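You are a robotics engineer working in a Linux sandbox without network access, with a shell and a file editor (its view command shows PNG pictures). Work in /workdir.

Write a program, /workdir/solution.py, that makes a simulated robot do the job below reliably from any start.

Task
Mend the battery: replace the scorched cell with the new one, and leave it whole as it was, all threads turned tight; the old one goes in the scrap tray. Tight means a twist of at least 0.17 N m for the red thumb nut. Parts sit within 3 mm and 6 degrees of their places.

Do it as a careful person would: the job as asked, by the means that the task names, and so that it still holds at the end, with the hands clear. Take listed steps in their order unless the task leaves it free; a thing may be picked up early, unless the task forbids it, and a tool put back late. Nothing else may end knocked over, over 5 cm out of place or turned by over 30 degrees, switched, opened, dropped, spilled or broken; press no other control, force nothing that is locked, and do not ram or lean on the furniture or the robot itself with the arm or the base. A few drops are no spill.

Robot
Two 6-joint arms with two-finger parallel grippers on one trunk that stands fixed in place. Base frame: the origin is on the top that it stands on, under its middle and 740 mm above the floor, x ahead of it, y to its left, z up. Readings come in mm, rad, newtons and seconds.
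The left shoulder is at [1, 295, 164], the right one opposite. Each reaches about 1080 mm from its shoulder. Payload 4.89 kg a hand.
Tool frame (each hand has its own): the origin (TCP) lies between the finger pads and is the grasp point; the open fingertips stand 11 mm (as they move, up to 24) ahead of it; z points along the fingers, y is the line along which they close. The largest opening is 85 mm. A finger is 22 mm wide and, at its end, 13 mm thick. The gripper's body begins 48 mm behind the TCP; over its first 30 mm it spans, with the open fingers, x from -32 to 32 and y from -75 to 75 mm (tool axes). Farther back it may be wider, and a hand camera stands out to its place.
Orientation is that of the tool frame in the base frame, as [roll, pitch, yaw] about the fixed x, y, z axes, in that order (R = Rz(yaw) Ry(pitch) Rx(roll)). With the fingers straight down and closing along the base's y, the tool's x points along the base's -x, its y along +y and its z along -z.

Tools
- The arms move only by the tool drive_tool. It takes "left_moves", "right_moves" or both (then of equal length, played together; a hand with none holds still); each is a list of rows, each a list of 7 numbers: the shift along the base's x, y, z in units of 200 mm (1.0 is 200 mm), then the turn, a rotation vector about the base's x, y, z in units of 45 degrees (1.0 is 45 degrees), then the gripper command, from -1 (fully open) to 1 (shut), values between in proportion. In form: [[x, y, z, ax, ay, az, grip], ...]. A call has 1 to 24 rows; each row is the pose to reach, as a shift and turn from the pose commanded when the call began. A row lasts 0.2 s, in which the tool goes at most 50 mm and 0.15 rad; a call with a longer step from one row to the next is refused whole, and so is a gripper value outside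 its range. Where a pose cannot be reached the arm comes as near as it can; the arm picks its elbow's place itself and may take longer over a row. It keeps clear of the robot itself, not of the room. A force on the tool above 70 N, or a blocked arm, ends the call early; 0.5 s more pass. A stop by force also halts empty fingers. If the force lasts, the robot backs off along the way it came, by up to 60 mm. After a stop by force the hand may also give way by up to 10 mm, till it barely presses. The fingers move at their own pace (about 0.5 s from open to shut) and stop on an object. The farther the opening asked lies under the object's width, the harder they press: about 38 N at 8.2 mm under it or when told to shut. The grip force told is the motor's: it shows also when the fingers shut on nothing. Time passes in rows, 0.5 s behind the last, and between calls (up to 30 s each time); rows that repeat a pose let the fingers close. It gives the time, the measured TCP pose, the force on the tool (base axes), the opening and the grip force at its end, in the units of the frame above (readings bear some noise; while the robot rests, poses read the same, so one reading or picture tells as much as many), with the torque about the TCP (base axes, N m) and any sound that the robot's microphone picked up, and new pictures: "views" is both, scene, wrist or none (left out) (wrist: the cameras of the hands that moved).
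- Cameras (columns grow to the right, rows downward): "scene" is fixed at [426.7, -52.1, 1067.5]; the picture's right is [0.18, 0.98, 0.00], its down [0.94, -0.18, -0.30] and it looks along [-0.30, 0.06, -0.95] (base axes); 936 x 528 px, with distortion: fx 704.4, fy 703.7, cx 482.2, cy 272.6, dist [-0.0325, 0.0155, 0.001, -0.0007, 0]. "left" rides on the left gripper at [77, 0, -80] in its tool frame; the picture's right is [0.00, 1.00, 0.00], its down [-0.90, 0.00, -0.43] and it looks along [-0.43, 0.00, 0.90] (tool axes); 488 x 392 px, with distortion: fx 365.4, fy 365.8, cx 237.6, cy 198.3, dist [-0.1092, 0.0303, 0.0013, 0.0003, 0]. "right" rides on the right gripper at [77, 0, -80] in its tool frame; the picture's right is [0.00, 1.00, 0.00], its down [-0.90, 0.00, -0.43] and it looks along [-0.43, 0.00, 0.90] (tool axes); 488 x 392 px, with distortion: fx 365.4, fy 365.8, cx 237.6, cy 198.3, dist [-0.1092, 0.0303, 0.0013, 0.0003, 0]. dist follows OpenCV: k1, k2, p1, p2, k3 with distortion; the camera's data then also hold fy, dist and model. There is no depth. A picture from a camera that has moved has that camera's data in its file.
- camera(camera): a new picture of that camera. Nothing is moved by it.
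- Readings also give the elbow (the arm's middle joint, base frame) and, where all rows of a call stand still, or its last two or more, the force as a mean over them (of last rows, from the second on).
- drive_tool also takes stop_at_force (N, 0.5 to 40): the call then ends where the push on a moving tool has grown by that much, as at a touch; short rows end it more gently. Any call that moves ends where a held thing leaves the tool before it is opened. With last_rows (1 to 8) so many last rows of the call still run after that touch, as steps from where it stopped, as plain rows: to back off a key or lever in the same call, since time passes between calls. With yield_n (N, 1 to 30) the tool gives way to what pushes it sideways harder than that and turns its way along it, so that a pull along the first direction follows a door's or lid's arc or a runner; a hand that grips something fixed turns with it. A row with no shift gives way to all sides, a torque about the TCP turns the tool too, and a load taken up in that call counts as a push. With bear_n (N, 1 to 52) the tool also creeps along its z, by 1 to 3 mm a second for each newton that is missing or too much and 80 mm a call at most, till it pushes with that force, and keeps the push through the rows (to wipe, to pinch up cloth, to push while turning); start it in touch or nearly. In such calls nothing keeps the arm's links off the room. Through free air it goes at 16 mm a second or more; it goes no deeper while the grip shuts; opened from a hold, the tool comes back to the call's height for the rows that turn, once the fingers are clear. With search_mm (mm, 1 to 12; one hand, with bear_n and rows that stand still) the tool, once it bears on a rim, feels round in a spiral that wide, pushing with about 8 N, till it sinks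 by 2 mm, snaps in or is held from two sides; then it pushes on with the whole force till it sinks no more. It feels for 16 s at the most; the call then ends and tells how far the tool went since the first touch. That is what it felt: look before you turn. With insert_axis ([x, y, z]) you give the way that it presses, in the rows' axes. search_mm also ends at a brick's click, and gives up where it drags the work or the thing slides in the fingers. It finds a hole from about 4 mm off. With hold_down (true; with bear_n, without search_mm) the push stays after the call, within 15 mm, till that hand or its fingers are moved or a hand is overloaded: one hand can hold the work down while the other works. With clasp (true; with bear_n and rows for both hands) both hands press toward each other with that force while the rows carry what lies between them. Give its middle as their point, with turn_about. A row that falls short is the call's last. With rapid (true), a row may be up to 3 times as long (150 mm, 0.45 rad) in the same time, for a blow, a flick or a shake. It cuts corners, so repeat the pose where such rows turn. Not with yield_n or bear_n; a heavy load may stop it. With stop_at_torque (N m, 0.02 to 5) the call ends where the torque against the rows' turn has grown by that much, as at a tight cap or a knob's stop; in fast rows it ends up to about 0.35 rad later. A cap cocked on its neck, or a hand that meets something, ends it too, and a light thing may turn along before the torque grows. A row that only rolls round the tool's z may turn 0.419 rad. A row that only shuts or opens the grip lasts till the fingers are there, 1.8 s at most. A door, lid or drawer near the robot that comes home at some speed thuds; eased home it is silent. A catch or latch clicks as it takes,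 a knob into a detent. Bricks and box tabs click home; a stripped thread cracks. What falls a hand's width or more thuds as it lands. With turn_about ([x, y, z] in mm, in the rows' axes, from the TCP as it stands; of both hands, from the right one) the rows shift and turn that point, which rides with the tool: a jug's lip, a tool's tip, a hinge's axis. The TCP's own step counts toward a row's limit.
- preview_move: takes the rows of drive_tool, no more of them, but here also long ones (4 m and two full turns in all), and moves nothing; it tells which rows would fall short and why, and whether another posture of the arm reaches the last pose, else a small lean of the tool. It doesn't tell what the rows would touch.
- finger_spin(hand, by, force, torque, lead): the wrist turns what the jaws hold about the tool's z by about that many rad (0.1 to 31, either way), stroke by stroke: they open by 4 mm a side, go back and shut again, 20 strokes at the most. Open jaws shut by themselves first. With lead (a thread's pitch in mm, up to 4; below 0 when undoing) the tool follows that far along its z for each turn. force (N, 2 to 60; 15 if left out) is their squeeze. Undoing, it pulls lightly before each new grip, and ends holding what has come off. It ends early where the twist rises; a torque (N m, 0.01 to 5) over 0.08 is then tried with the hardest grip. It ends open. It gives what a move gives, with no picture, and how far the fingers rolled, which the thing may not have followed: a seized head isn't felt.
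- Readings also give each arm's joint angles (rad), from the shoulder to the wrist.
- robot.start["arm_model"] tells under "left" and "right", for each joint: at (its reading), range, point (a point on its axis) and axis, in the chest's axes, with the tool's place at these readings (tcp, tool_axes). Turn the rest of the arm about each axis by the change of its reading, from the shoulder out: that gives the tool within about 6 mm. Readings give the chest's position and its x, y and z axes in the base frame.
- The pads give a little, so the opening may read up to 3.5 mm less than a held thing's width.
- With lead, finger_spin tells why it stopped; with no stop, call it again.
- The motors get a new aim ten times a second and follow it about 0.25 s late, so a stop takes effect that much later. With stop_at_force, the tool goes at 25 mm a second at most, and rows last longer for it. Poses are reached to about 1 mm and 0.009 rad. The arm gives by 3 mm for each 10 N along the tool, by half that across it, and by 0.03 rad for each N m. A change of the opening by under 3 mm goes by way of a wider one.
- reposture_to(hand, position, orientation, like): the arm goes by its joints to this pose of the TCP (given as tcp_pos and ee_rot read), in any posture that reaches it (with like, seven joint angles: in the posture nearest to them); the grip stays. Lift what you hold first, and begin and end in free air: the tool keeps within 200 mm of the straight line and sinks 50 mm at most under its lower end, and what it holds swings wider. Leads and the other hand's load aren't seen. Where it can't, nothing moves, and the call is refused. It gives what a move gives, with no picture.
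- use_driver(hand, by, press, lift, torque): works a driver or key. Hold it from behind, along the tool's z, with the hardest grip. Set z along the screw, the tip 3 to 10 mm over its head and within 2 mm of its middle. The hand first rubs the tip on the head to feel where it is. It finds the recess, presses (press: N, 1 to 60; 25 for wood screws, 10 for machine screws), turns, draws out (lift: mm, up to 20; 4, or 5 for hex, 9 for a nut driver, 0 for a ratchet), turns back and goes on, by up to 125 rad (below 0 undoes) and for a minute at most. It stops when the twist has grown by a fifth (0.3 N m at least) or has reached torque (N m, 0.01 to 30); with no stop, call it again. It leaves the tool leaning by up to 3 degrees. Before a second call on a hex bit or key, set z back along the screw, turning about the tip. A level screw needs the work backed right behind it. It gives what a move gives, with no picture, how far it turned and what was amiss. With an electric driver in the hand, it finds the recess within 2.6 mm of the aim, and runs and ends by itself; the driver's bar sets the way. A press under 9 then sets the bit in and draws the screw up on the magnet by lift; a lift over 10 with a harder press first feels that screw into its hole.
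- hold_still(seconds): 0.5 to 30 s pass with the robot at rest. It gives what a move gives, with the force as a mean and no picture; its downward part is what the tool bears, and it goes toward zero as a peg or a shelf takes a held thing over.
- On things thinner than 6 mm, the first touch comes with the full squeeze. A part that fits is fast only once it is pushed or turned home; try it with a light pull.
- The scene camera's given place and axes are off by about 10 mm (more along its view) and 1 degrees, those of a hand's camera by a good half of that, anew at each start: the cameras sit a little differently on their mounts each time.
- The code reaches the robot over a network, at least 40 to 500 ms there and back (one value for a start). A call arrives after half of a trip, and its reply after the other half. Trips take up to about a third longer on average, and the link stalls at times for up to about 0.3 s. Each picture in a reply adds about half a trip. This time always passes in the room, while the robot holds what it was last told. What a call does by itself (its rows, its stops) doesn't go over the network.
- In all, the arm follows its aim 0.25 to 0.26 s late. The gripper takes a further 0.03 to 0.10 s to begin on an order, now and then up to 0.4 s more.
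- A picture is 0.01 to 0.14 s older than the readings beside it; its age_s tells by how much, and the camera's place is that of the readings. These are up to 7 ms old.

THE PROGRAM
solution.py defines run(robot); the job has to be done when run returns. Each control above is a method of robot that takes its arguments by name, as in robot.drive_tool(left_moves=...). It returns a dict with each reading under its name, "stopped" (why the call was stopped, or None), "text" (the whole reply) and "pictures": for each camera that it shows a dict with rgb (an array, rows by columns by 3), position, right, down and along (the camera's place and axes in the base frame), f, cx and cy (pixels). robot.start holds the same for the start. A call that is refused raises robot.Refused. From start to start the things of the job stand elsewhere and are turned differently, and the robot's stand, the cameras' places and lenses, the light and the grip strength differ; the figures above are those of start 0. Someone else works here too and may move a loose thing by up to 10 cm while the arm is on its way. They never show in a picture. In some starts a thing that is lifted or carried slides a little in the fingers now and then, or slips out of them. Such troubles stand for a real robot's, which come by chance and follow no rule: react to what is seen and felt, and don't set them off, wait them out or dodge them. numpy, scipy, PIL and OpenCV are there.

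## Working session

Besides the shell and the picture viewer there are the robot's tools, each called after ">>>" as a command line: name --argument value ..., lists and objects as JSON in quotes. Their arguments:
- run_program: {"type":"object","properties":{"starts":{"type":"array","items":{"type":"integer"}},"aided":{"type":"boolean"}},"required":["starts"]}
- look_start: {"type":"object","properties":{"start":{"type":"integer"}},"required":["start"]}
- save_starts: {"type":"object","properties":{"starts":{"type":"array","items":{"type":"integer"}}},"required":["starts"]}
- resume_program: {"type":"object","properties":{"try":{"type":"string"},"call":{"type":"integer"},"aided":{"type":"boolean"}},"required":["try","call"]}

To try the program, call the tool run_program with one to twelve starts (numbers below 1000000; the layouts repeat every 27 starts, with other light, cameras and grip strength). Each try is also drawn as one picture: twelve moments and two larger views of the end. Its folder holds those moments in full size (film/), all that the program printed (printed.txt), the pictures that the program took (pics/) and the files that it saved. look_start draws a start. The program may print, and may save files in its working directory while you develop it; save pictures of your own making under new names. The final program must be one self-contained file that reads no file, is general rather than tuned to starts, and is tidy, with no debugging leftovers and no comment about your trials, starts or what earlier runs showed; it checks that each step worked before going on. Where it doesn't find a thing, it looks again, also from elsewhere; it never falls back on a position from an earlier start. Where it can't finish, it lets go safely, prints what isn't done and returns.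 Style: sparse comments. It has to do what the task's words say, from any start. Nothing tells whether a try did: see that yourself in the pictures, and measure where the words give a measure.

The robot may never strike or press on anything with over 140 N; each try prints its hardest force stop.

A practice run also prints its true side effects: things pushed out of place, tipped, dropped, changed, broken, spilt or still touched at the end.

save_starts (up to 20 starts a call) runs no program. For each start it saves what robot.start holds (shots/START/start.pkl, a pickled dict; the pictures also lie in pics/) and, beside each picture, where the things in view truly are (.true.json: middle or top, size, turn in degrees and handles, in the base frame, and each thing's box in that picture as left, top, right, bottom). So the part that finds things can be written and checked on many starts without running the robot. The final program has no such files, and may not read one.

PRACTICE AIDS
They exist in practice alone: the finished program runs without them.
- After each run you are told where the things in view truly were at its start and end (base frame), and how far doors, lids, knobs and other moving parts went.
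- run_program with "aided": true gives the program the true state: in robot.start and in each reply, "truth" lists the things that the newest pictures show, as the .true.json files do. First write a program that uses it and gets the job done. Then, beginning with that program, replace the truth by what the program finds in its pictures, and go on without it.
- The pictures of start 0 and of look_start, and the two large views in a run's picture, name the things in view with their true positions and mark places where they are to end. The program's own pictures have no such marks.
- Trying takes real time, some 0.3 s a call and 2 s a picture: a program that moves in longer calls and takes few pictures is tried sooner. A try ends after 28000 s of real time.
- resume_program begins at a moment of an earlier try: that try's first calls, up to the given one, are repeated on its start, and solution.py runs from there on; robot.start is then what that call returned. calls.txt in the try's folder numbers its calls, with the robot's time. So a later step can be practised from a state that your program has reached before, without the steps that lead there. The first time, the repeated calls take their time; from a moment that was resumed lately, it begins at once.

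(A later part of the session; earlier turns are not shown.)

```bash
cd /workdir; cat src/d_hand.py
```

```text
TRAVEL_FLOOR = 118.0
HUB = np.array([230.0, -20.0, 0.0])
LEFT_AHEAD, LEFT_OUT, LEFT_ROOM = -29.0, 39.0, 335.0
MAX_SLIDE = 20.0
REACH_MARGIN = np.array([-3.0, 0.0, -8.0])
YAWS = np.arange(-255, 1, 15)
LOOKOUTS = [Pose(p, hand_down(yaw)) for p, yaw in (
    ((260, -150, 330), 0), ((260, 150, 330), 0), ((130, 130, 280), -20), ((70, -170, 280), -20),
    ((120, -160, 260), -100), ((220, 10, 280), -180), ((220, 170, 260), -90), ((220, -130, 260), -250))]


class Hand:
    """The right hand: it looks for things, picks them up and puts them down."""

    def __init__(self, robot):
        self.arm, self.left = Arm(robot, "right"), Arm(robot, "left")
        self.left_side = None
        self.keep_off = [(self.arm.base, 285), (self.left.base, LEFT_ROOM + 12)]
        self.scene = Scene()
        self.eye = self.held = self.hold = self.doubted = None

    def park_left(self, side):
        if side != self.left_side:
            self.left.reply = self.arm.reply
            self.left.turn_aside(side)
            self.left_side = side

    def shift_left(self):
        self.travel([Pose(HUB + 250 * UP, hand_down(-90))])
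        self.park_left(LEFT_OUT if self.left_side == LEFT_AHEAD else LEFT_AHEAD)

    def look(self):
        picture = self.arm.call("camera", camera="right")["pictures"]["right"]
        self.eye = self.eye or Eye(picture, self.arm.pose)
        if self.held:
            self.held.pose = self.arm.pose * self.hold
        return View(self.eye, picture, self.arm.pose, self.arm.gap)

    def clearance(self, tool, gap, obstacles):
        wrist = wrist_points(tool, self.arm.base)
        if wrist is None:
            return -1.0
        points = tool.to_world(hand_points(gap))
        low = points[points[:, 2] < max(135, points[:, 2].min() + 1)]
        room = [points[:, 2].min(), points[:, 0].min() + 110, wrist[:, 2].min() - 75]
        for solid in obstacles:
            room += [solid.distance(points).min()] if solid in TRUNK else [
                solid.distance(low).min(), solid.distance(wrist).min() - 70]
        return min(room)

    def route(self, goal):
        """Poses that lead up, round the trunk and over the goal, or None."""
        start, points = self.arm.pose, hand_points(20)[::5]
        if self.held:
            points = np.vstack([points, self.hold.to_world(corners(self.held.solids))])
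        hang = max(-between(start, goal, f).r.apply(points)[:, 2].min() for f in np.linspace(0, 1, 5))
        ends = [pose.raised_to(TRAVEL_FLOOR + hang) for pose in (start, goal)]
        in_front = [pose.shifted([max(190 - pose.p[0], 0), 0, 0]) for pose in ends]
        at_hub = [Pose(HUB + UP * (pose.p[2] + 40), pose.r) for pose in ends]
        for via in ([], in_front, at_hub):
            poses = [ends[0], *via, ends[1]]
            swept = np.vstack([between(a, b, f).to_world(points)
                               for a, b in zip(poses, poses[1:]) for f in np.linspace(0, 1, 12)])
            if TRUNK[0].distance(swept).min() > 6 and self.arm.can_follow([*poses, goal, goal.shifted(REACH_MARGIN)]):
                return poses
        return None

    def choose(self, goals, gap, but=None):
        """The first goal that is clear and within reach, with the route to it."""
        obstacles = self.scene.obstacles(but or self.held)
        clear = (goal for goal in goals
                 if all(self.clearance(goal.shifted(UP * h), gap, obstacles) > 1 for h in (0, 20, 45)))
        for goal in itertools.islice(clear, 90):
            route = self.route(goal)
            if route:
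                return goal, route
        return None, []

    def travel(self, goals, gap=OPEN, but=None):
        """Go over the first goal that will do, and give it."""
        goal, route = self.choose(goals, gap, but)
        for pose in route:
            keep = self.held or pose is route[0]
            turn = (pose.r * self.arm.pose.r.inv()).magnitude()
            if np.linalg.norm(pose.p - self.arm.pose.p) > 2 or turn > 0.03 or not (keep or gap == self.arm.gap_aim):
                self.arm.move(pose, None if keep else gap)
        return goal

    def vantages(self, thing, used):
        """Poses to look at the thing from, away from the camera places used, the best first."""
        point = thing.pose.p
        height = max(point[2] + 85, 200 if thing is self.scene.tray else 145)
        poses = [Pose(point * FLAT + unit((HUB - point) * FLAT) * aside + UP * (height + 0.6 * aside), hand_down(yaw))
                 for aside in (0, 50, 100) for yaw in YAWS[1::2]]
        obstacles = self.scene.obstacles(thing)
        marks = thing.pose.to_world(thing.solids[0].shape[::9] * 0.7)

        def cost(pose):
            camera = pose * self.eye.mount
            rays = np.linspace(marks, camera.p, 25)[2:]
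            blocked = np.any([solid.distance(rays.reshape(-1, 3)) < 1 for solid in obstacles], axis=0)
            off_axis = np.degrees(np.arccos(unit(camera.to_local(point))[2]))
            return (300 * blocked.reshape(rays.shape[:2]).any(0).mean() + 5 * max(off_axis - 12, 0) + pose.p[2]
                    + 0.25 * abs(hand_yaw(pose) - hand_yaw(self.arm.pose)))

        fresh = [pose for pose in poses if all(np.linalg.norm((pose * self.eye.mount).p - p) > 60 for p in used)]
        return sorted(fresh, key=cost)

    def measure(self, thing):
        """Look closely, from two sides, where the thing is thought to be. Tells whether it is about there."""
        sightings, used = [], []
        while len(used) < 4 and len(used) - len(sightings) < 2 and self.travel(self.vantages(thing, used)):
            view = self.look()
            used.append(view.camera.p)
            sighting = self.scene.sight(thing, view, self.held)
            if sighting:
                thing.pose = sighting[1]
                sightings.append(sighting)
                if len(sightings) > 1 and self.scene.locate(thing, sightings[-2:]):
                    return True
        return False

    def find(self, thing):
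        if thing.pose and self.measure(thing):
            return
        for _ in range(2):
            for lookout in LOOKOUTS:
                thing.pose = None
                sighting = self.travel([lookout]) and self.scene.sight(thing, self.look(), self.held, 0.5)
                if sighting:
                    thing.pose = sighting[1]
                    if self.measure(thing):
                        return
            self.shift_left()
        thing.pose = None
        raise Trouble(f"the {thing.name} was not found")

    def confirm(self, thing):
        """Make sure at the last moment that nobody has moved the thing since it was measured."""
        if self.doubted is not None and np.linalg.norm(self.doubted - thing.pose.p) < 3:
            return
        view = self.look()
        if view.seen_share(placed(thing.solids, thing.pose), view.open) > 0.4:
            pose = self.scene.refit(thing, view, thing.slack(thing.pose, 0), held=self.held)
            if not pose or np.linalg.norm(pose.p - thing.pose.p) > (8 if thing is self.scene.tray else 3.5):
                self.doubted = thing.pose.p
                raise Trouble(f"the {thing.name} is not where it was")

    def reach_round(self, thing, grasps, gaps, confirm=True):
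        """Bring the open fingers round the thing with the first grasp that will do, and give it."""
        for gap in gaps:
            grasp = self.travel(grasps, gap, thing)
            if grasp:
                rise = corners(placed(thing.solids, thing.pose))[:, 2].max() + 8 - grasp.to_world(hand_points(gap))[:, 2].min()
                above = grasp.shifted(UP * rise)
                self.arm.move(above)
                self.arm.settle(above)
                if confirm:
                    self.confirm(thing)
                if not self.arm.feel_to(grasp, 4.5, 4.0):
                    self.arm.settle(grasp)
                elif self.arm.pose.p[2] > grasp.p[2] + 2.5:
                    raise Trouble(f"the fingers met something at the {thing.name}")
                return grasp
        return None

    def grip(self, thing):
        self.arm.set_gap(SHUT)
        if abs(self.arm.gap - thing.width) > 4:
            self.arm.set_gap(max(self.arm.gap, thing.width) + 8)
            raise Trouble(f"the fingers missed the {thing.name}")

    def draw_up(self, thing, hold, rise):
        """Lift the gripped thing gently; if it does not come, put it back. Tells whether it came."""
        start = self.arm.pose
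        stuck = self.arm.feel(3.5, force=8.0, step=1.2) or self.arm.weight() > 2.2
        if stuck or self.arm.feel(rise - 3.5, force=4.5, step=4.0):
            self.arm.move(start, step=2, stop_at_force=12)
            return False
        self.held, self.hold, self.arm.least_gap = thing, hold, thing.width - 6
        return True

    def pick(self, thing, grasps, gaps=None, rise=8.0, confirm=True):
        """Tells whether any of the grasps would do."""
        gaps = gaps or (thing.width + 16, thing.width + 9)
        grasp = self.reach_round(thing, grasps, gaps, confirm)
        if grasp:
            self.grip(thing)
            if not self.draw_up(thing, grasp.inv() * thing.pose, rise):
                self.arm.set_gap(gaps[-1])
                raise Trouble(f"the {thing.name} is stuck")
        return bool(grasp)

    def carry_over(self, targets, gap):
        """Bring the held thing over the first target that will do, and give the tool's pose for it."""
        goal = self.travel((target * self.hold.inv() for target in targets), gap)
        if not goal:
            raise Trouble(f"no way to put the {self.held.name} down")
        return goal

    def release(self, gap):
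        self.held.pose = self.arm.pose * self.hold
        self.held = self.arm.least_gap = None
        self.arm.set_gap(gap)

    def lower(self, goal, gap):
        self.arm.move(goal.shifted(UP * (MAX_SLIDE + 4)))
        if not self.arm.feel_to(goal.shifted(-8 * UP), step=3.0):
            raise Trouble(f"the {self.held.name} did not come to rest")
        self.release(gap)

    def set_down(self, r=None, spins=(0, 45, -45, 90, -90, 135, -135, 180)):
        """Put the held thing on the bare table, turned by r and by one of the spins."""
        thing, now = self.held, self.arm.pose * self.hold
        r = r or swing(now.axis(2), UP if now.axis(2)[2] > 0.5 else now.axis(2) * FLAT) * now.r
        near = (now.p + self.scene.pack.p) / 2
        spots = [(cost + 0.6 * abs(spin), pose) for spin in spins
                 for cost, pose in self.scene.free_spots(thing, about_z(spin) * r, near, self.keep_off)]
        targets = [pose for _, pose in sorted(spots, key=lambda spot: spot[0])]
        self.lower(self.carry_over(targets, thing.width + 14), thing.width + 14)

    def standing(self, seat, yaw):
        """The pose of the held round thing upright on the seat, with the hand at this yaw."""
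        now = self.arm.pose * self.hold
        return Pose(seat.p, about_z(yaw - hand_yaw(self.arm.pose)) * swing(now.axis(2), UP) * now.r)

    def insert(self, targets, depth, gap):
        """Feel the held thing down past the rim, `depth` over its seat, and let go."""
        for _ in range(3):
            goal = self.carry_over(targets, gap)
            rim = goal.shifted(UP * depth)
            self.arm.move(rim.shifted(UP * (MAX_SLIDE + 4)))
            if not self.arm.feel_to(rim.shifted(UP * 6), step=4.0):
                self.arm.settle(rim.shifted(UP * 6))
                self.arm.feel_to(goal.shifted(-5 * UP))
            if self.arm.pose.p[2] > goal.p[2] + 2.5:
                self.arm.play([(self.arm.pose, SHUT)] * 2, bear_n=8, search_mm=5)
            if self.arm.pose.p[2] < rim.p[2] - 3:
                return self.release(gap)
            self.back_off()
        raise Trouble(f"the {self.held.name} does not go into its place")

    def back_off(self):
        """Rise out of any contact; what is held fast is let go."""
        if self.arm.pose.p[2] < 165 and self.arm.feel(28, force=5.0, step=4.0) and self.held:
            self.release(self.held.width + 9)
            raise Trouble("the held part is caught")

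    def recover(self):
        """Get the hand empty and free."""
        if self.held:
            thing, self.arm.least_gap = self.held, None
            with contextlib.suppress(Trouble):
                self.arm.set_gap(SHUT)
            if self.arm.gap < thing.width - 6:
                self.held, thing.pose = None, Pose(self.arm.pose.p * FLAT + 10 * UP)
            else:
                self.arm.least_gap = thing.width - 6
        self.back_off()
        if self.held:
            self.set_down()
```

```bash
cd /workdir; cat src/e_job.py; cat src/z_dev.py
```

```text
STROKE = 76.0
RISE_PER_STROKE = STROKE / 360
THREAD_LENGTH = 6.2
NUT_GRIP_HEIGHT, NUT_OPEN, NUT_LIGHT_GRIP = 15.0, 32.5, 20.8
SOCKET_OPEN = 27.0
TIGHT_AIM, TIGHT_AT_SLIP = 0.22, 0.185


def grasp_at(thing, point, r, depth):
    """The tool pose with the point `depth` ahead of the TCP, raised if the fingers would touch down."""
    tool = Pose(point - depth * r.apply(UP), r)
    floor = corners(placed(thing.solids, thing.pose))[:, 2].min() + 1.8
    return tool.shifted(UP * max(floor - tool.to_world(corners(fingers(thing.width)[::2]))[:, 2].min(), 0))


class Job(Hand):
    def __init__(self, robot):
        super().__init__(robot)
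        self.socket = self.socket_yaw = None
        self.socket_shift = 0.0

    def by_turn(self, poses):
        return sorted(poses, key=lambda pose: abs(hand_yaw(pose) - hand_yaw(self.arm.pose)) + abs(hand_yaw(pose) + 100))

    def end_grasps(self, thing, leans=(0,), shift=0.0):
        """Grasps on the upper end of a round thing that stands."""
        axis = thing.pose.axis(2) * np.sign(thing.pose.axis(2)[2])
        is_nut = thing in self.scene.nuts
        for lean in leans:
            point = thing.pose.p + axis * (0 if is_nut else 20)
            depth = NUT_GRIP_HEIGHT if is_nut else 17.5 - lean / 6
            turns = {(yaw, side * lean) for yaw in YAWS for side in (1, -1)}
            grasps = [grasp_at(thing, point, swing(UP, axis) * hand_down(yaw, tilt, yaw), depth) for yaw, tilt in turns]
            yield from self.by_turn(grasp.shifted(grasp.axis(0) * shift) for grasp in grasps)

    def side_grasps(self, thing, leans):
        """Grasps across a round thing that lies, leaning toward its upper end."""
        toward = bearing(thing.pose.axis(2))
        alongs = (-2,) if thing in self.scene.nuts else (0, -10, 10)
        for lean, along, side in itertools.product(leans, alongs, (180, 0)):
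            grasp = grasp_at(thing, thing.pose.p + along * thing.pose.axis(2), hand_down(toward + side, lean, toward), 12)
            if -272 < hand_yaw(grasp) < 25:
                yield grasp
                if not lean:
                    yield grasp.shifted(UP * 5)

    def handle_grasps(self):
        lid = self.scene.lid
        yaw = self.across_pack() - self.scene.pack.yaw
        return [lid.pose * Pose([0, 0, 30.5], hand_down(yaw + turn)) for turn in (0, 180)]

    def across_pack(self):
        """The hand's yaw at which the fingers close along the pack's x."""
        return (self.scene.pack.yaw + 90 + 200) % 180 - 200

    def pick_anyhow(self, thing):
        if abs(thing.pose.axis(2)[2]) > 0.85:
            grasps = list(self.end_grasps(thing, (0, 20, 35, 50)))
        else:
            grasps = list(self.side_grasps(thing, (0, 20, -20, 40, -40)))
        if not self.pick(thing, grasps):
            self.shift_left()
            raise Trouble(f"the {thing.name} is out of reach")

    def restage(self, thing):
        """One step toward having a round thing upright at a handy place."""
        rise = thing.pose.axis(2)[2]
        if rise < 0.85:
            tipping = self.end_grasps(thing, (45,)) if rise < -0.85 else self.side_grasps(thing, (45, 35, 55))
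            if self.pick(thing, list(tipping)):
                r = tip_over(-90, bearing(-self.arm.pose.axis(2))) * thing.pose.r
                axis = r.apply(UP)
                return self.set_down(swing(axis, UP if axis[2] > 0.5 else axis * FLAT) * r)
        self.pick_anyhow(thing)
        if abs(rise) < 0.85:
            return self.set_down(swing(thing.pose.axis(2), heading(30)) * thing.pose.r, (0, -30, 30, -60, 60))
        self.set_down(thing.pose.r)

    def make_handy(self, thing):
        for _ in range(5):
            self.find(thing)
            near_left = np.linalg.norm(thing.pose.p - self.left.base) < LEFT_ROOM
            if thing.upright and not near_left and self.choose(
                    self.end_grasps(thing, shift=self.socket_shift), thing.width + 9, thing)[0]:
                return
            self.restage(thing)
        raise Trouble(f"the {thing.name} could not be stood upright")

    def take_upright(self, thing, shift=0.0):
        self.make_handy(thing)
        if not self.pick(thing, list(self.end_grasps(thing, shift=shift))):
            raise Trouble(f"the {thing.name} is out of reach")

    def strokes(self, direction, grip, rise):
        """Twice: open, roll back, grip and turn. The stroke is short, to keep off the lid's handle."""
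        pose, steps = self.arm.pose, []
        for _ in range(2):
            steps += [(pose.spun(-direction * STROKE * f), NUT_OPEN) for f in (0, 0.3, 0.6, 0.9, 1)]
            steps.append((steps[-1][0], grip))
            pose = pose.shifted(UP * rise)
            steps += [(pose.spun(-direction * STROKE * f), grip) for f in (0.75, 0.5, 0.25, 0, 0)]
        self.arm.play(steps)

    def nut_grasp(self, seat, height, direction):
        """The hand's pose on a nut at the end of a stroke."""
        return Pose(seat.p + UP * (height + NUT_GRIP_HEIGHT), hand_down(self.across_pack() + direction * STROKE / 2))

    def unscrew(self, nut, seat):
        height = float(np.clip(nut.pose.p[2] - seat.p[2], 0, THREAD_LENGTH))
        if not self.reach_round(nut, [self.nut_grasp(seat, height, 1)], [NUT_OPEN]):
            raise Trouble("the nut is out of reach")
        for _ in range(6):
            for _ in range(max(2, round((THREAD_LENGTH - height) / RISE_PER_STROKE / 2) + 1)):
                rise = RISE_PER_STROKE * (height < THREAD_LENGTH)
                self.strokes(1, SHUT, rise)
                height += 2 * rise
            if abs(self.arm.gap - nut.width) > 4:
                break
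            if self.draw_up(nut, Pose([0, 0, NUT_GRIP_HEIGHT], FLIP), 16):
                return
        self.arm.set_gap(NUT_OPEN)
        raise Trouble("the nut does not come off")

    def run_down(self, seat):
        """Turn the nut on with a grip so light that it slips once the nut bears."""
        start = self.nut_grasp(seat, THREAD_LENGTH, -1)
        self.arm.move(start)
        self.arm.settle(start)
        for _ in range(round(THREAD_LENGTH / RISE_PER_STROKE / 2)):
            self.strokes(-1, NUT_LIGHT_GRIP, -RISE_PER_STROKE)
            if self.arm.gap < NUT_LIGHT_GRIP + 1.2:
                break
        self.arm.set_gap(NUT_OPEN)

    def tighten(self, nut, seat):
        """Turn on in small steps with the hardest grip, till the nut holds enough twist."""
        start, peaks = self.nut_grasp(seat, 0, 1), [0.0]
        while len(peaks) < 9 and peaks[-1] < TIGHT_AIM and min(peaks[-2:]) < TIGHT_AT_SLIP:
            self.arm.move(start)
            self.arm.settle(start)
            self.grip(nut)
            twists, turned, peak = [0.0] * 4, 0.0, 0.0
            while turned < STROKE - 3 and peak < TIGHT_AIM:
                step = min(4.0 if max(twists[-2:]) > 0.06 else 8.0, STROKE - turned)
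                self.arm.move(self.arm.pose.spun(-step), turn_step=8.5)
                twists.append(self.arm.read("wrist_torque")[2])
                turned, peak = turned + step, max(peak, np.mean(twists[-4:]))
            self.arm.set_gap(NUT_OPEN)
            peaks.append(peak)
        if peaks[-1] < TIGHT_AT_SLIP:
            raise Trouble("the nut does not become tight")
        print(f"The nut holds {peaks[-1]:.2f} N m.")

    def is_on(self, thing, seat, height):
        offset = thing.pose.p - seat.p
        return np.linalg.norm(offset * FLAT) < 3.5 and abs(offset[2]) < height and thing.pose.axis(2)[2] > 0.97

    def survey(self, again):
        scene, views = self.scene, []
        self.park_left(LEFT_AHEAD)
        scene.lid.pose = scene.pack = None
        for lookout in LOOKOUTS[::-1] if again else LOOKOUTS:
            if (len(views) < 2 or not scene.lid.pose) and self.travel([lookout]):
                views.append(self.look())
                sighting = scene.sight(scene.lid, views[-1])
                scene.lid.pose = scene.lid.pose or (sighting and sighting[1])
        if not scene.lid.pose:
            raise Trouble("the pack was not found")
        for yaw in (0, -70, -140):
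            if self.travel([Pose(scene.lid.pose.p + UP * rise, hand_down(yaw)) for rise in (95, 140)]):
                views.append(self.look())
        scene.calibrate(self.eye, views)
        for thing in (scene.tray, scene.stand, scene.new):
            sightings = [sighting for view in views if (sighting := scene.sight(thing, view))]
            thing.pose = max(sightings, key=lambda sighting: sighting[0])[1] if sightings else None
        for view in views:
            scene.note_bare(view)
        for _, spot in scene.free_spots(scene.lid, scene.lid.pose.r, scene.pack.p, self.keep_off)[:1]:
            scene.kept_for_lid = placed(scene.lid.solids, spot)

    def get_new_cell_ready(self, again):
        self.make_handy(self.scene.new)

    def take_nut_off(self, index, again):
        nut, seat = self.scene.nuts[index], self.scene.pack * NUT_SEATS[index]
        if again:
            self.find(nut)
        if self.is_on(nut, seat, 12):
            self.unscrew(nut, seat)
        elif self.scene.over_pack(nut.pose.p, 10):
            self.pick_anyhow(nut)
        else:
            return
        self.set_down()

    def take_lid_off(self, again):
        lid = self.scene.lid
        if again:
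            self.find(lid)
            if not self.scene.over_pack(lid.pose.p, 75):
                return
        if not self.pick(lid, self.handle_grasps(), rise=28):
            raise Trouble("the lid's handle is out of reach")
        self.set_down(self.scene.pack.r, (0, 90, -90))

    def inspect_cells(self, again):
        scene, views = self.scene, []
        for yaw in (-30, -120) if again else (-90, 0):
            if self.travel([Pose(scene.pack.p + UP * z, hand_down(yaw)) for z in (160, 200)]):
                views.append(self.look())
        if not views:
            raise Trouble("the cells cannot be seen")
        self.socket = scene.pack * scene.pick_out_scorched(views)
        obstacles = scene.obstacles(scene.old)

        def merit(choice):
            room = self.clearance(self.socket_grasp(*choice), SOCKET_OPEN, obstacles)
            return min(room, 3) - 0.1 * abs(choice[1]) - 0.005 * abs(choice[0] + 100)

        self.socket_yaw, self.socket_shift = max(itertools.product(range(-250, 1, 5), (0, -2, 2, -4, 4)), key=merit)

    def socket_grasp(self, yaw, shift):
        return Pose(self.socket.p + 37.5 * UP + shift * heading(yaw), hand_down(yaw))

    def in_tray(self):
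        return np.all(np.abs(self.scene.tray.pose.to_local(self.scene.old.pose.p)) < (42, 57, 30))

    def tray_spots(self):
        """Poses of the held cell in the tray: in the middle if the arm can, else off it or leaning."""
        old, tray, now = self.scene.old, self.scene.tray, self.arm.pose * self.hold
        lies = abs(now.axis(2)[2]) < 0.85
        spins = [bearing(tray.pose.axis(1)) - bearing(now.axis(2)) + turn for turn in (0, 180)] if lies else [
            yaw - hand_yaw(self.arm.pose) for yaw in (-90, -30, -150)]
        offsets = sorted(itertools.product((0, -20, 20), (0, -20, 20)), key=lambda xy: abs(xy[0]) + abs(xy[1]))
        for lean, offset, spin in itertools.product((0, 12, 24), offsets[:5] if lies else offsets, spins):
            r = tip_over(lean, bearing(HUB - tray.pose.p) + 35) * about_z(spin) * now.r
            yield Pose(tray.pose.to_world([*offset, 0]) * FLAT + UP * (4 + old.rest_height(r)), r)

    def scrap_old_cell(self, again):
        old, tray = self.scene.old, self.scene.tray
        self.travel([Pose(HUB + 200 * UP, hand_down(-45))])
        self.park_left(LEFT_OUT)
        self.find(tray)
        if again and not (old.pose and self.is_on(old, self.socket, 3)):
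            try:
                self.find(old)
            except Trouble:
                old.pose = self.socket
        if self.in_tray():
            return
        if self.is_on(old, self.socket, 10):
            old.pose = self.socket
            grasp = self.socket_grasp(self.socket_yaw, self.socket_shift)
            if not self.pick(old, [grasp], [SOCKET_OPEN], rise=24, confirm=False):
                raise Trouble("the scorched cell is out of reach")
        else:
            self.pick_anyhow(old)
        goal = self.carry_over(self.tray_spots(), old.width + 12)
        self.confirm(tray)
        self.lower(goal, old.width + 12)
        if self.measure(old) and not self.in_tray():
            raise Trouble("the scorched cell is not in the tray")

    def socket_is_filled(self):
        if not self.travel([Pose(self.socket.p + UP * 105, hand_down(yaw)) for yaw in (0, -30, -60, -90)]):
            raise Trouble("the socket cannot be seen")
        view = self.look()
        green, ring = view.share("green", [CELL_TOP.at(self.socket)]), view.share("red", [CELL_RING.at(self.socket)])
        return green > 0.25 and (ring > 0.25) == self.scene.plus_up

    def put_new_cell_in(self, again):
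        new = self.scene.new
        if not (again and self.socket_is_filled()):
            self.take_upright(new, self.socket_shift)
            self.insert([self.standing(self.socket, self.socket_yaw)], 16, SOCKET_OPEN)
            if not self.socket_is_filled():
                raise Trouble("the new cell does not sit in its socket")
        new.pose = self.socket

    def put_lid_on(self, again):
        lid, seat = self.scene.lid, self.scene.pack * LID_SEAT
        self.find(lid)
        if not self.lid_is_on():
            if not self.pick(lid, self.handle_grasps(), rise=28 if self.scene.over_pack(lid.pose.p) else 8):
                self.shift_left()
                raise Trouble("the lid's handle is out of reach")
            self.insert([seat], 24, lid.width + 16)
            if not (self.measure(lid) and self.lid_is_on()):
                raise Trouble("the lid does not sit on the pack")

    def lid_is_on(self):
        lid = self.scene.lid
        return self.is_on(lid, self.scene.pack * LID_SEAT, 2.5) and lid.pose.axis(0) @ self.scene.pack.axis(0) > 0.99

    def seat_of(self, index):
        return self.scene.pack * NUT_SEATS[index]

    def put_nut_on(self, index, again):
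        nut, seat = self.scene.nuts[index], self.seat_of(index)
        if again:
            self.find(nut)
            if self.is_on(nut, seat, 2):
                return self.retighten(index, False)
            if self.is_on(nut, seat, 12):
                self.unscrew(nut, seat)
                self.set_down()
        self.take_upright(nut)
        on_thread = seat.shifted(UP * THREAD_LENGTH)
        self.insert([self.standing(on_thread, self.across_pack() + STROKE / 2)], 11, NUT_OPEN)
        self.run_down(seat)
        nut.pose = seat
        if not (self.measure(nut) and self.is_on(nut, seat, 2)):
            raise Trouble("the nut has not run down")
        self.retighten(index, False)

    def retighten(self, index, again):
        nut, seat = self.scene.nuts[index], self.seat_of(index)
        nut.pose = seat
        if not self.reach_round(nut, [self.nut_grasp(seat, 0, 1)], [NUT_OPEN], confirm=False):
            raise Trouble("the nut is out of reach")
        self.tighten(nut, seat)

    def withdraw(self, again):
        if not self.travel([Pose(HUB + [40, -60, 300], hand_down(-90))]):
            raise Trouble("the hand cannot withdraw")

    def steps(self):
        partial = functools.partial
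        return [("find the pack", self.survey),
                ("get the new cell ready", self.get_new_cell_ready),
                ("take the first nut off", partial(self.take_nut_off, 0)),
                ("take the second nut off", partial(self.take_nut_off, 1)),
                ("take the lid off", self.take_lid_off),
                ("find the scorched cell", self.inspect_cells),
                ("put the scorched cell in the scrap tray", self.scrap_old_cell),
                ("put the new cell in", self.put_new_cell_in),
                ("put the lid on", self.put_lid_on),
                ("screw the first nut tight", partial(self.put_nut_on, 0)),
                ("screw the second nut tight", partial(self.put_nut_on, 1)),
                ("check the first nut again", partial(self.retighten, 0)),
                ("withdraw the hand", self.withdraw)]

    def attempt(self, step):
        for count in range(6):
            try:
                if count:
                    self.recover()
                return step(count > 0)
            except Trouble as trouble:
                print(f"Trouble: {trouble}.")
        raise GiveUp("the step failed again and again")

    def let_go(self):
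        self.arm.calls = 0
        for action in (self.recover, functools.partial(self.withdraw, False)):
            try:
                action()
            except (Trouble, GiveUp) as trouble:
                print(f"Trouble: {trouble}.")


def run(robot):
    job = Job(robot)
    steps = job.steps()
    for index, (name, step) in enumerate(steps):
        try:
            job.attempt(step)
        except GiveUp as reason:
            job.let_go()
            print(f"Stopped, as {reason}. Not done: {'; '.join(name for name, _ in steps[index:])}.")
            return
        print(f"Done: {name}.")


# ---------------------------------------------------------------- dev hooks
import pickle, time
np.set_printoptions(precision=1, suppress=True, linewidth=200)
_log = open('log.txt', 'w'); _meta = []; _state = {'truth': [], 'n': 0, 't': 0, 't0': None}
def L(*a): print('%6.1f' % _state['t'], *a, file=_log, flush=True)
def _ps(p): return 'None' if p is None else '%s z%s yaw %.0f' % (p.p, np.array2string(p.axis(2), precision=2), p.yaw)
def _truth(name):
    key = {'nut': 'nut', 'lid': 'lid', 'new cell': 'new', 'scorched cell': 'scorched', 'scrap tray': 'tray'}.get(name, '??')
    return [(t.get('centre') or t.get('top'), t.get('yaw'), t.get('tilt')) for t in _state['truth'] if key in t['name'] and 'goal' not in t['name']]
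_call = Arm.call
def call(self, name, **args):
    r = _call(self, name, **args); _state['n'] += 1; _state['t'] = r.get('time_s', _state['t'])
    if _state['t0'] is None: _state['t0'] = _state['t']
    if r.get('truth') is not None and name == 'camera': _state['truth'] = r['truth']
    opts = {k: v for k, v in args.items() if 'moves' not in k}
    if name == 'preview_move':
        if 'fall short' in r['text']: L(_state['n'], 'preview', r['text'][:200].replace('\n', ' '))
    else:
        known = ('left_', 'right_', 'chest', 'time_s', 'right joints', 'left joints', 'stopped in', 'Picture', 'picture')
        extra = [x[:160] for x in r['text'].split('\n') if x and not x.startswith(known)]
        L(_state['n'], self.hand[0], name[:5], opts or '', self.pose.p, 'yaw %.0f' % hand_yaw(self.pose), 'lean %.1f' % np.degrees(np.linalg.norm(lean_and_yaw(self.pose.r)[:3])),
          'gap %.1f' % self.gap, 'F', self.read('contact_force'), 'Tz %.2f' % self.read('wrist_torque')[2], (r['stopped'] or '')[:260], *(extra if name != 'camera' else []))
    if name == 'camera':
        p = {k: v for k, v in r['pictures']['right'].items() if k != 'rgb'}
        p.update(n=_state['n'], tcp=self.read('tcp_pos'), rot=self.read('ee_rot'), gap=self.gap, truth=r.get('truth')); _meta.append(p)
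        if _job and _job[0].eye: p['mount'] = (_job[0].eye.mount.p, _job[0].eye.mount.r.as_rotvec()); p['poses'] = [t.pose and (t.pose.p, t.pose.r.as_rotvec()) for t in _job[0].scene.things]; p['pack'] = _job[0].scene.pack and (_job[0].scene.pack.p, _job[0].scene.pack.r.as_rotvec())
        pickle.dump(_meta, open('meta.pkl', 'wb'))
    if _state['t'] - _state['t0'] > DEV_TIME: raise SystemExit('dev time budget')
    return r
Arm.call = call
def _wrap(cls, name, fmt):
    f = getattr(cls, name)
    def g(self, *a, **k):
        r = f(self, *a, **k); L('   >', name, fmt(self, r, *a, **k)); return r
    setattr(cls, name, g)
_wrap(Scene, 'sight', lambda s, r, th, *a, **k: (th.name, r and ('%.2f' % r[0], _ps(r[1]))))
_wrap(Scene, 'locate', lambda s, r, th, *a: (th.name, r, _ps(th.pose), 'TRUE', _truth(th.name)))
_wrap(Scene, 'refit', lambda s, r, th, v, *a, **k: (th.name, _ps(r), 'was', _ps(th.pose), 'tool-d', r and str(v.tool.to_local(r.p) - v.tool.to_local(th.pose.p)), 'TRUE', _truth(th.name)))
_wrap(Scene, 'calibrate', lambda s, r, eye, v: (_ps(s.pack), str(eye.mount.p), _truth('lid')))
_wrap(Job, 'inspect_cells', lambda s, r, a: (_ps(s.socket), s.socket_yaw, s.socket_shift, s.scene.plus_up))
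_wrap(Job, 'socket_is_filled', lambda s, r: r)
_print = print
def print(*a, **k):
    _print(*a, **k)
    if 'file' not in k: L('#####', *a)
_job = []
_init = Job.__init__
def init(self, robot):
    _init(self, robot); _job.append(self)
Job.__init__ = init
def _slide(s, r, *a):
    if s.arm.robot.start.get('truth') is None: return ''
    s.look(); off = {'nut': -3, 'lid': 10}.get(s.held.name, 0); want = s.held.pose.to_world([0, 0, off])
    t = min(_truth(s.held.name), key=lambda t: np.linalg.norm(np.array(t[0]) - want), default=None)
    return s.held.name, 'SLIDE', t and str(np.array(t[0]) - want), t and t[1:]
_wrap(Hand, 'carry_over', _slide)
DEV_TIME = 1400
```

```bash
cd /workdir; cat dev.py ed.py lg.sh; ls runs | tail -20; ls runs/016_start18 runs/016_start18/film; nproc
```

```text
import pickle, numpy as np, cv2, time, glob
from PIL import Image
np.set_printoptions(linewidth=200,suppress=True,precision=2)
G={}
for f in sorted(glob.glob('/workdir/src/[a-y]_*.py')): exec(compile(open(f).read(),f,'exec'),G)
globals().update({k:v for k,v in G.items() if not k.startswith('__')})
def views(s,run='013'):
    out,T=pickle.load(open(f'/workdir/runs/{run}_start{s}/data.pkl','rb')); eye=None; V={}
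    for p in out:
        if p['cam']!='right': continue
        tool=Pose(p['tcp'],Rot.from_euler('xyz',p['rot'])); eye=eye or Eye(p,tool)
        v=View(eye,p,tool,p['gap']); v.pic=p; V[p['tag']]=v
    return eye,V,T
def draw(v,solids=(),pats=(),k=2):
    im=cv2.cvtColor(np.dstack([(v.hue+20*(v.saturation-.5))%360,v.saturation,v.value]),cv2.COLOR_HSV2RGB); im=np.clip(im*255*1.3,0,255).astype(np.uint8)
    im[~v.open]=im[~v.open]//2+np.uint8([0,0,50])
    im=cv2.resize(im,None,fx=k,fy=k,interpolation=cv2.INTER_LINEAR)
    for s in solids:
        h=cv2.convexHull(np.round(((v.project(s.corners)+0.5)*k-0.5)*8).astype(np.int32)); cv2.polylines(im,[h],True,(0,255,255),1,cv2.LINE_AA,3)
    for p in pats:
        for x,y in p.edge: cv2.circle(im,(int((x+.5)*k),int((y+.5)*k)),1,(255,255,0),-1)
    return im
def sheet(ims,cols,out='/workdir/v/t.png',sc=1):
    while len(ims)%cols: ims.append(np.zeros_like(ims[0]))
    im=np.vstack([np.hstack(ims[i:i+cols]) for i in range(0,len(ims),cols)])
    if sc!=1: im=cv2.resize(im,None,fx=sc,fy=sc,interpolation=cv2.INTER_AREA)
    Image.fromarray(im).save(out)
def runviews(run, mount=None):
    """Views of a dev run, by call number of the log."""
    meta=pickle.load(open(f'/workdir/runs/{run}/meta.pkl','rb')); fs=[f for f in sorted(glob.glob(f'/workdir/runs/{run}/pics/*_right.png'),key=lambda f:int(f.split('/')[-1].split('_')[0])) if '/000_' not in f]
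    eye=None; V={}
    for p,f in zip(meta,fs[-len(meta):]):
        p['rgb']=np.array(Image.open(f).convert('RGB')); tool=Pose(p['tcp'],Rot.from_euler('xyz',p['rot'])); eye=eye or Eye(p,tool)
        v=View(eye,p,tool,p['gap']); v.pic=p; v.file=f; V[p['n']]=v
    if 'mount' in meta[-1]: eye.mount=Pose(meta[-1]['mount'][0],Rot.from_rotvec(meta[-1]['mount'][1]))
    return eye,V
def scene_at(v):
    sc=Scene(); p=v.pic
    for t,q in zip(sc.things,p.get('poses',[])): t.pose=q and Pose(q[0],Rot.from_rotvec(q[1]))
    sc.pack=p.get('pack') and Pose(p['pack'][0],Rot.from_rotvec(p['pack'][1]))
    return sc
def rep(f,a,b,n=1):
    f='/workdir/src/'+f; s=open(f).read()
    assert s.count(a)>=1,('missing',a[:60]); assert n!=1 or s.count(a)==1,('many',a[:60])
    open(f,'w').write(s.replace(a,b))
def between(f,a,b,new):
    """replace from start of a up to (not including) b"""
    f='/workdir/src/'+f; s=open(f).read(); i=s.index(a); j=s.index(b,i+1)
    open(f,'w').write(s[:i]+new+s[j:])
#!/bin/bash
# lg.sh run_start from to [width]
sed -n "$2,$3p" runs/$1/log.txt | sed -e "s/{'camera': 'right'}.*//" -e "s/stopped in row \([0-9]*\) (right hand): the force on the tool changed by as much as was asked.*/STOP\1/" -e "s/'stop_at_force'/saf/" -e "s/ r drive//" -e "s/  */ /g" -e "s/\[ /[/g" -e "s/z\[-\?0\. -\?0\. 1\.\]//g" -e "s/'//g" | cut -c1-${4:-200}
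013_start4
013_start7
014_start0
014_start1
014_start6
014_start7
015_start0
015_start1
015_start19
015_start4
015_start6
015_start7
016_start11
016_start13
016_start18
016_start2
016_start25
016_start5
016_start7
016_start8
runs/016_start18:
calls.txt
film
film.png
log.txt
meta.pkl
pics
printed.txt
solution.py

runs/016_start18/film:
00_0s.png
01_12s.png
02_29s.png
03_40s.png
04_53s.png
05_73s.png
06_83s.png
07_101s.png
08_115s.png
09_128s.png
10_153s.png
11_166s.png
2
```

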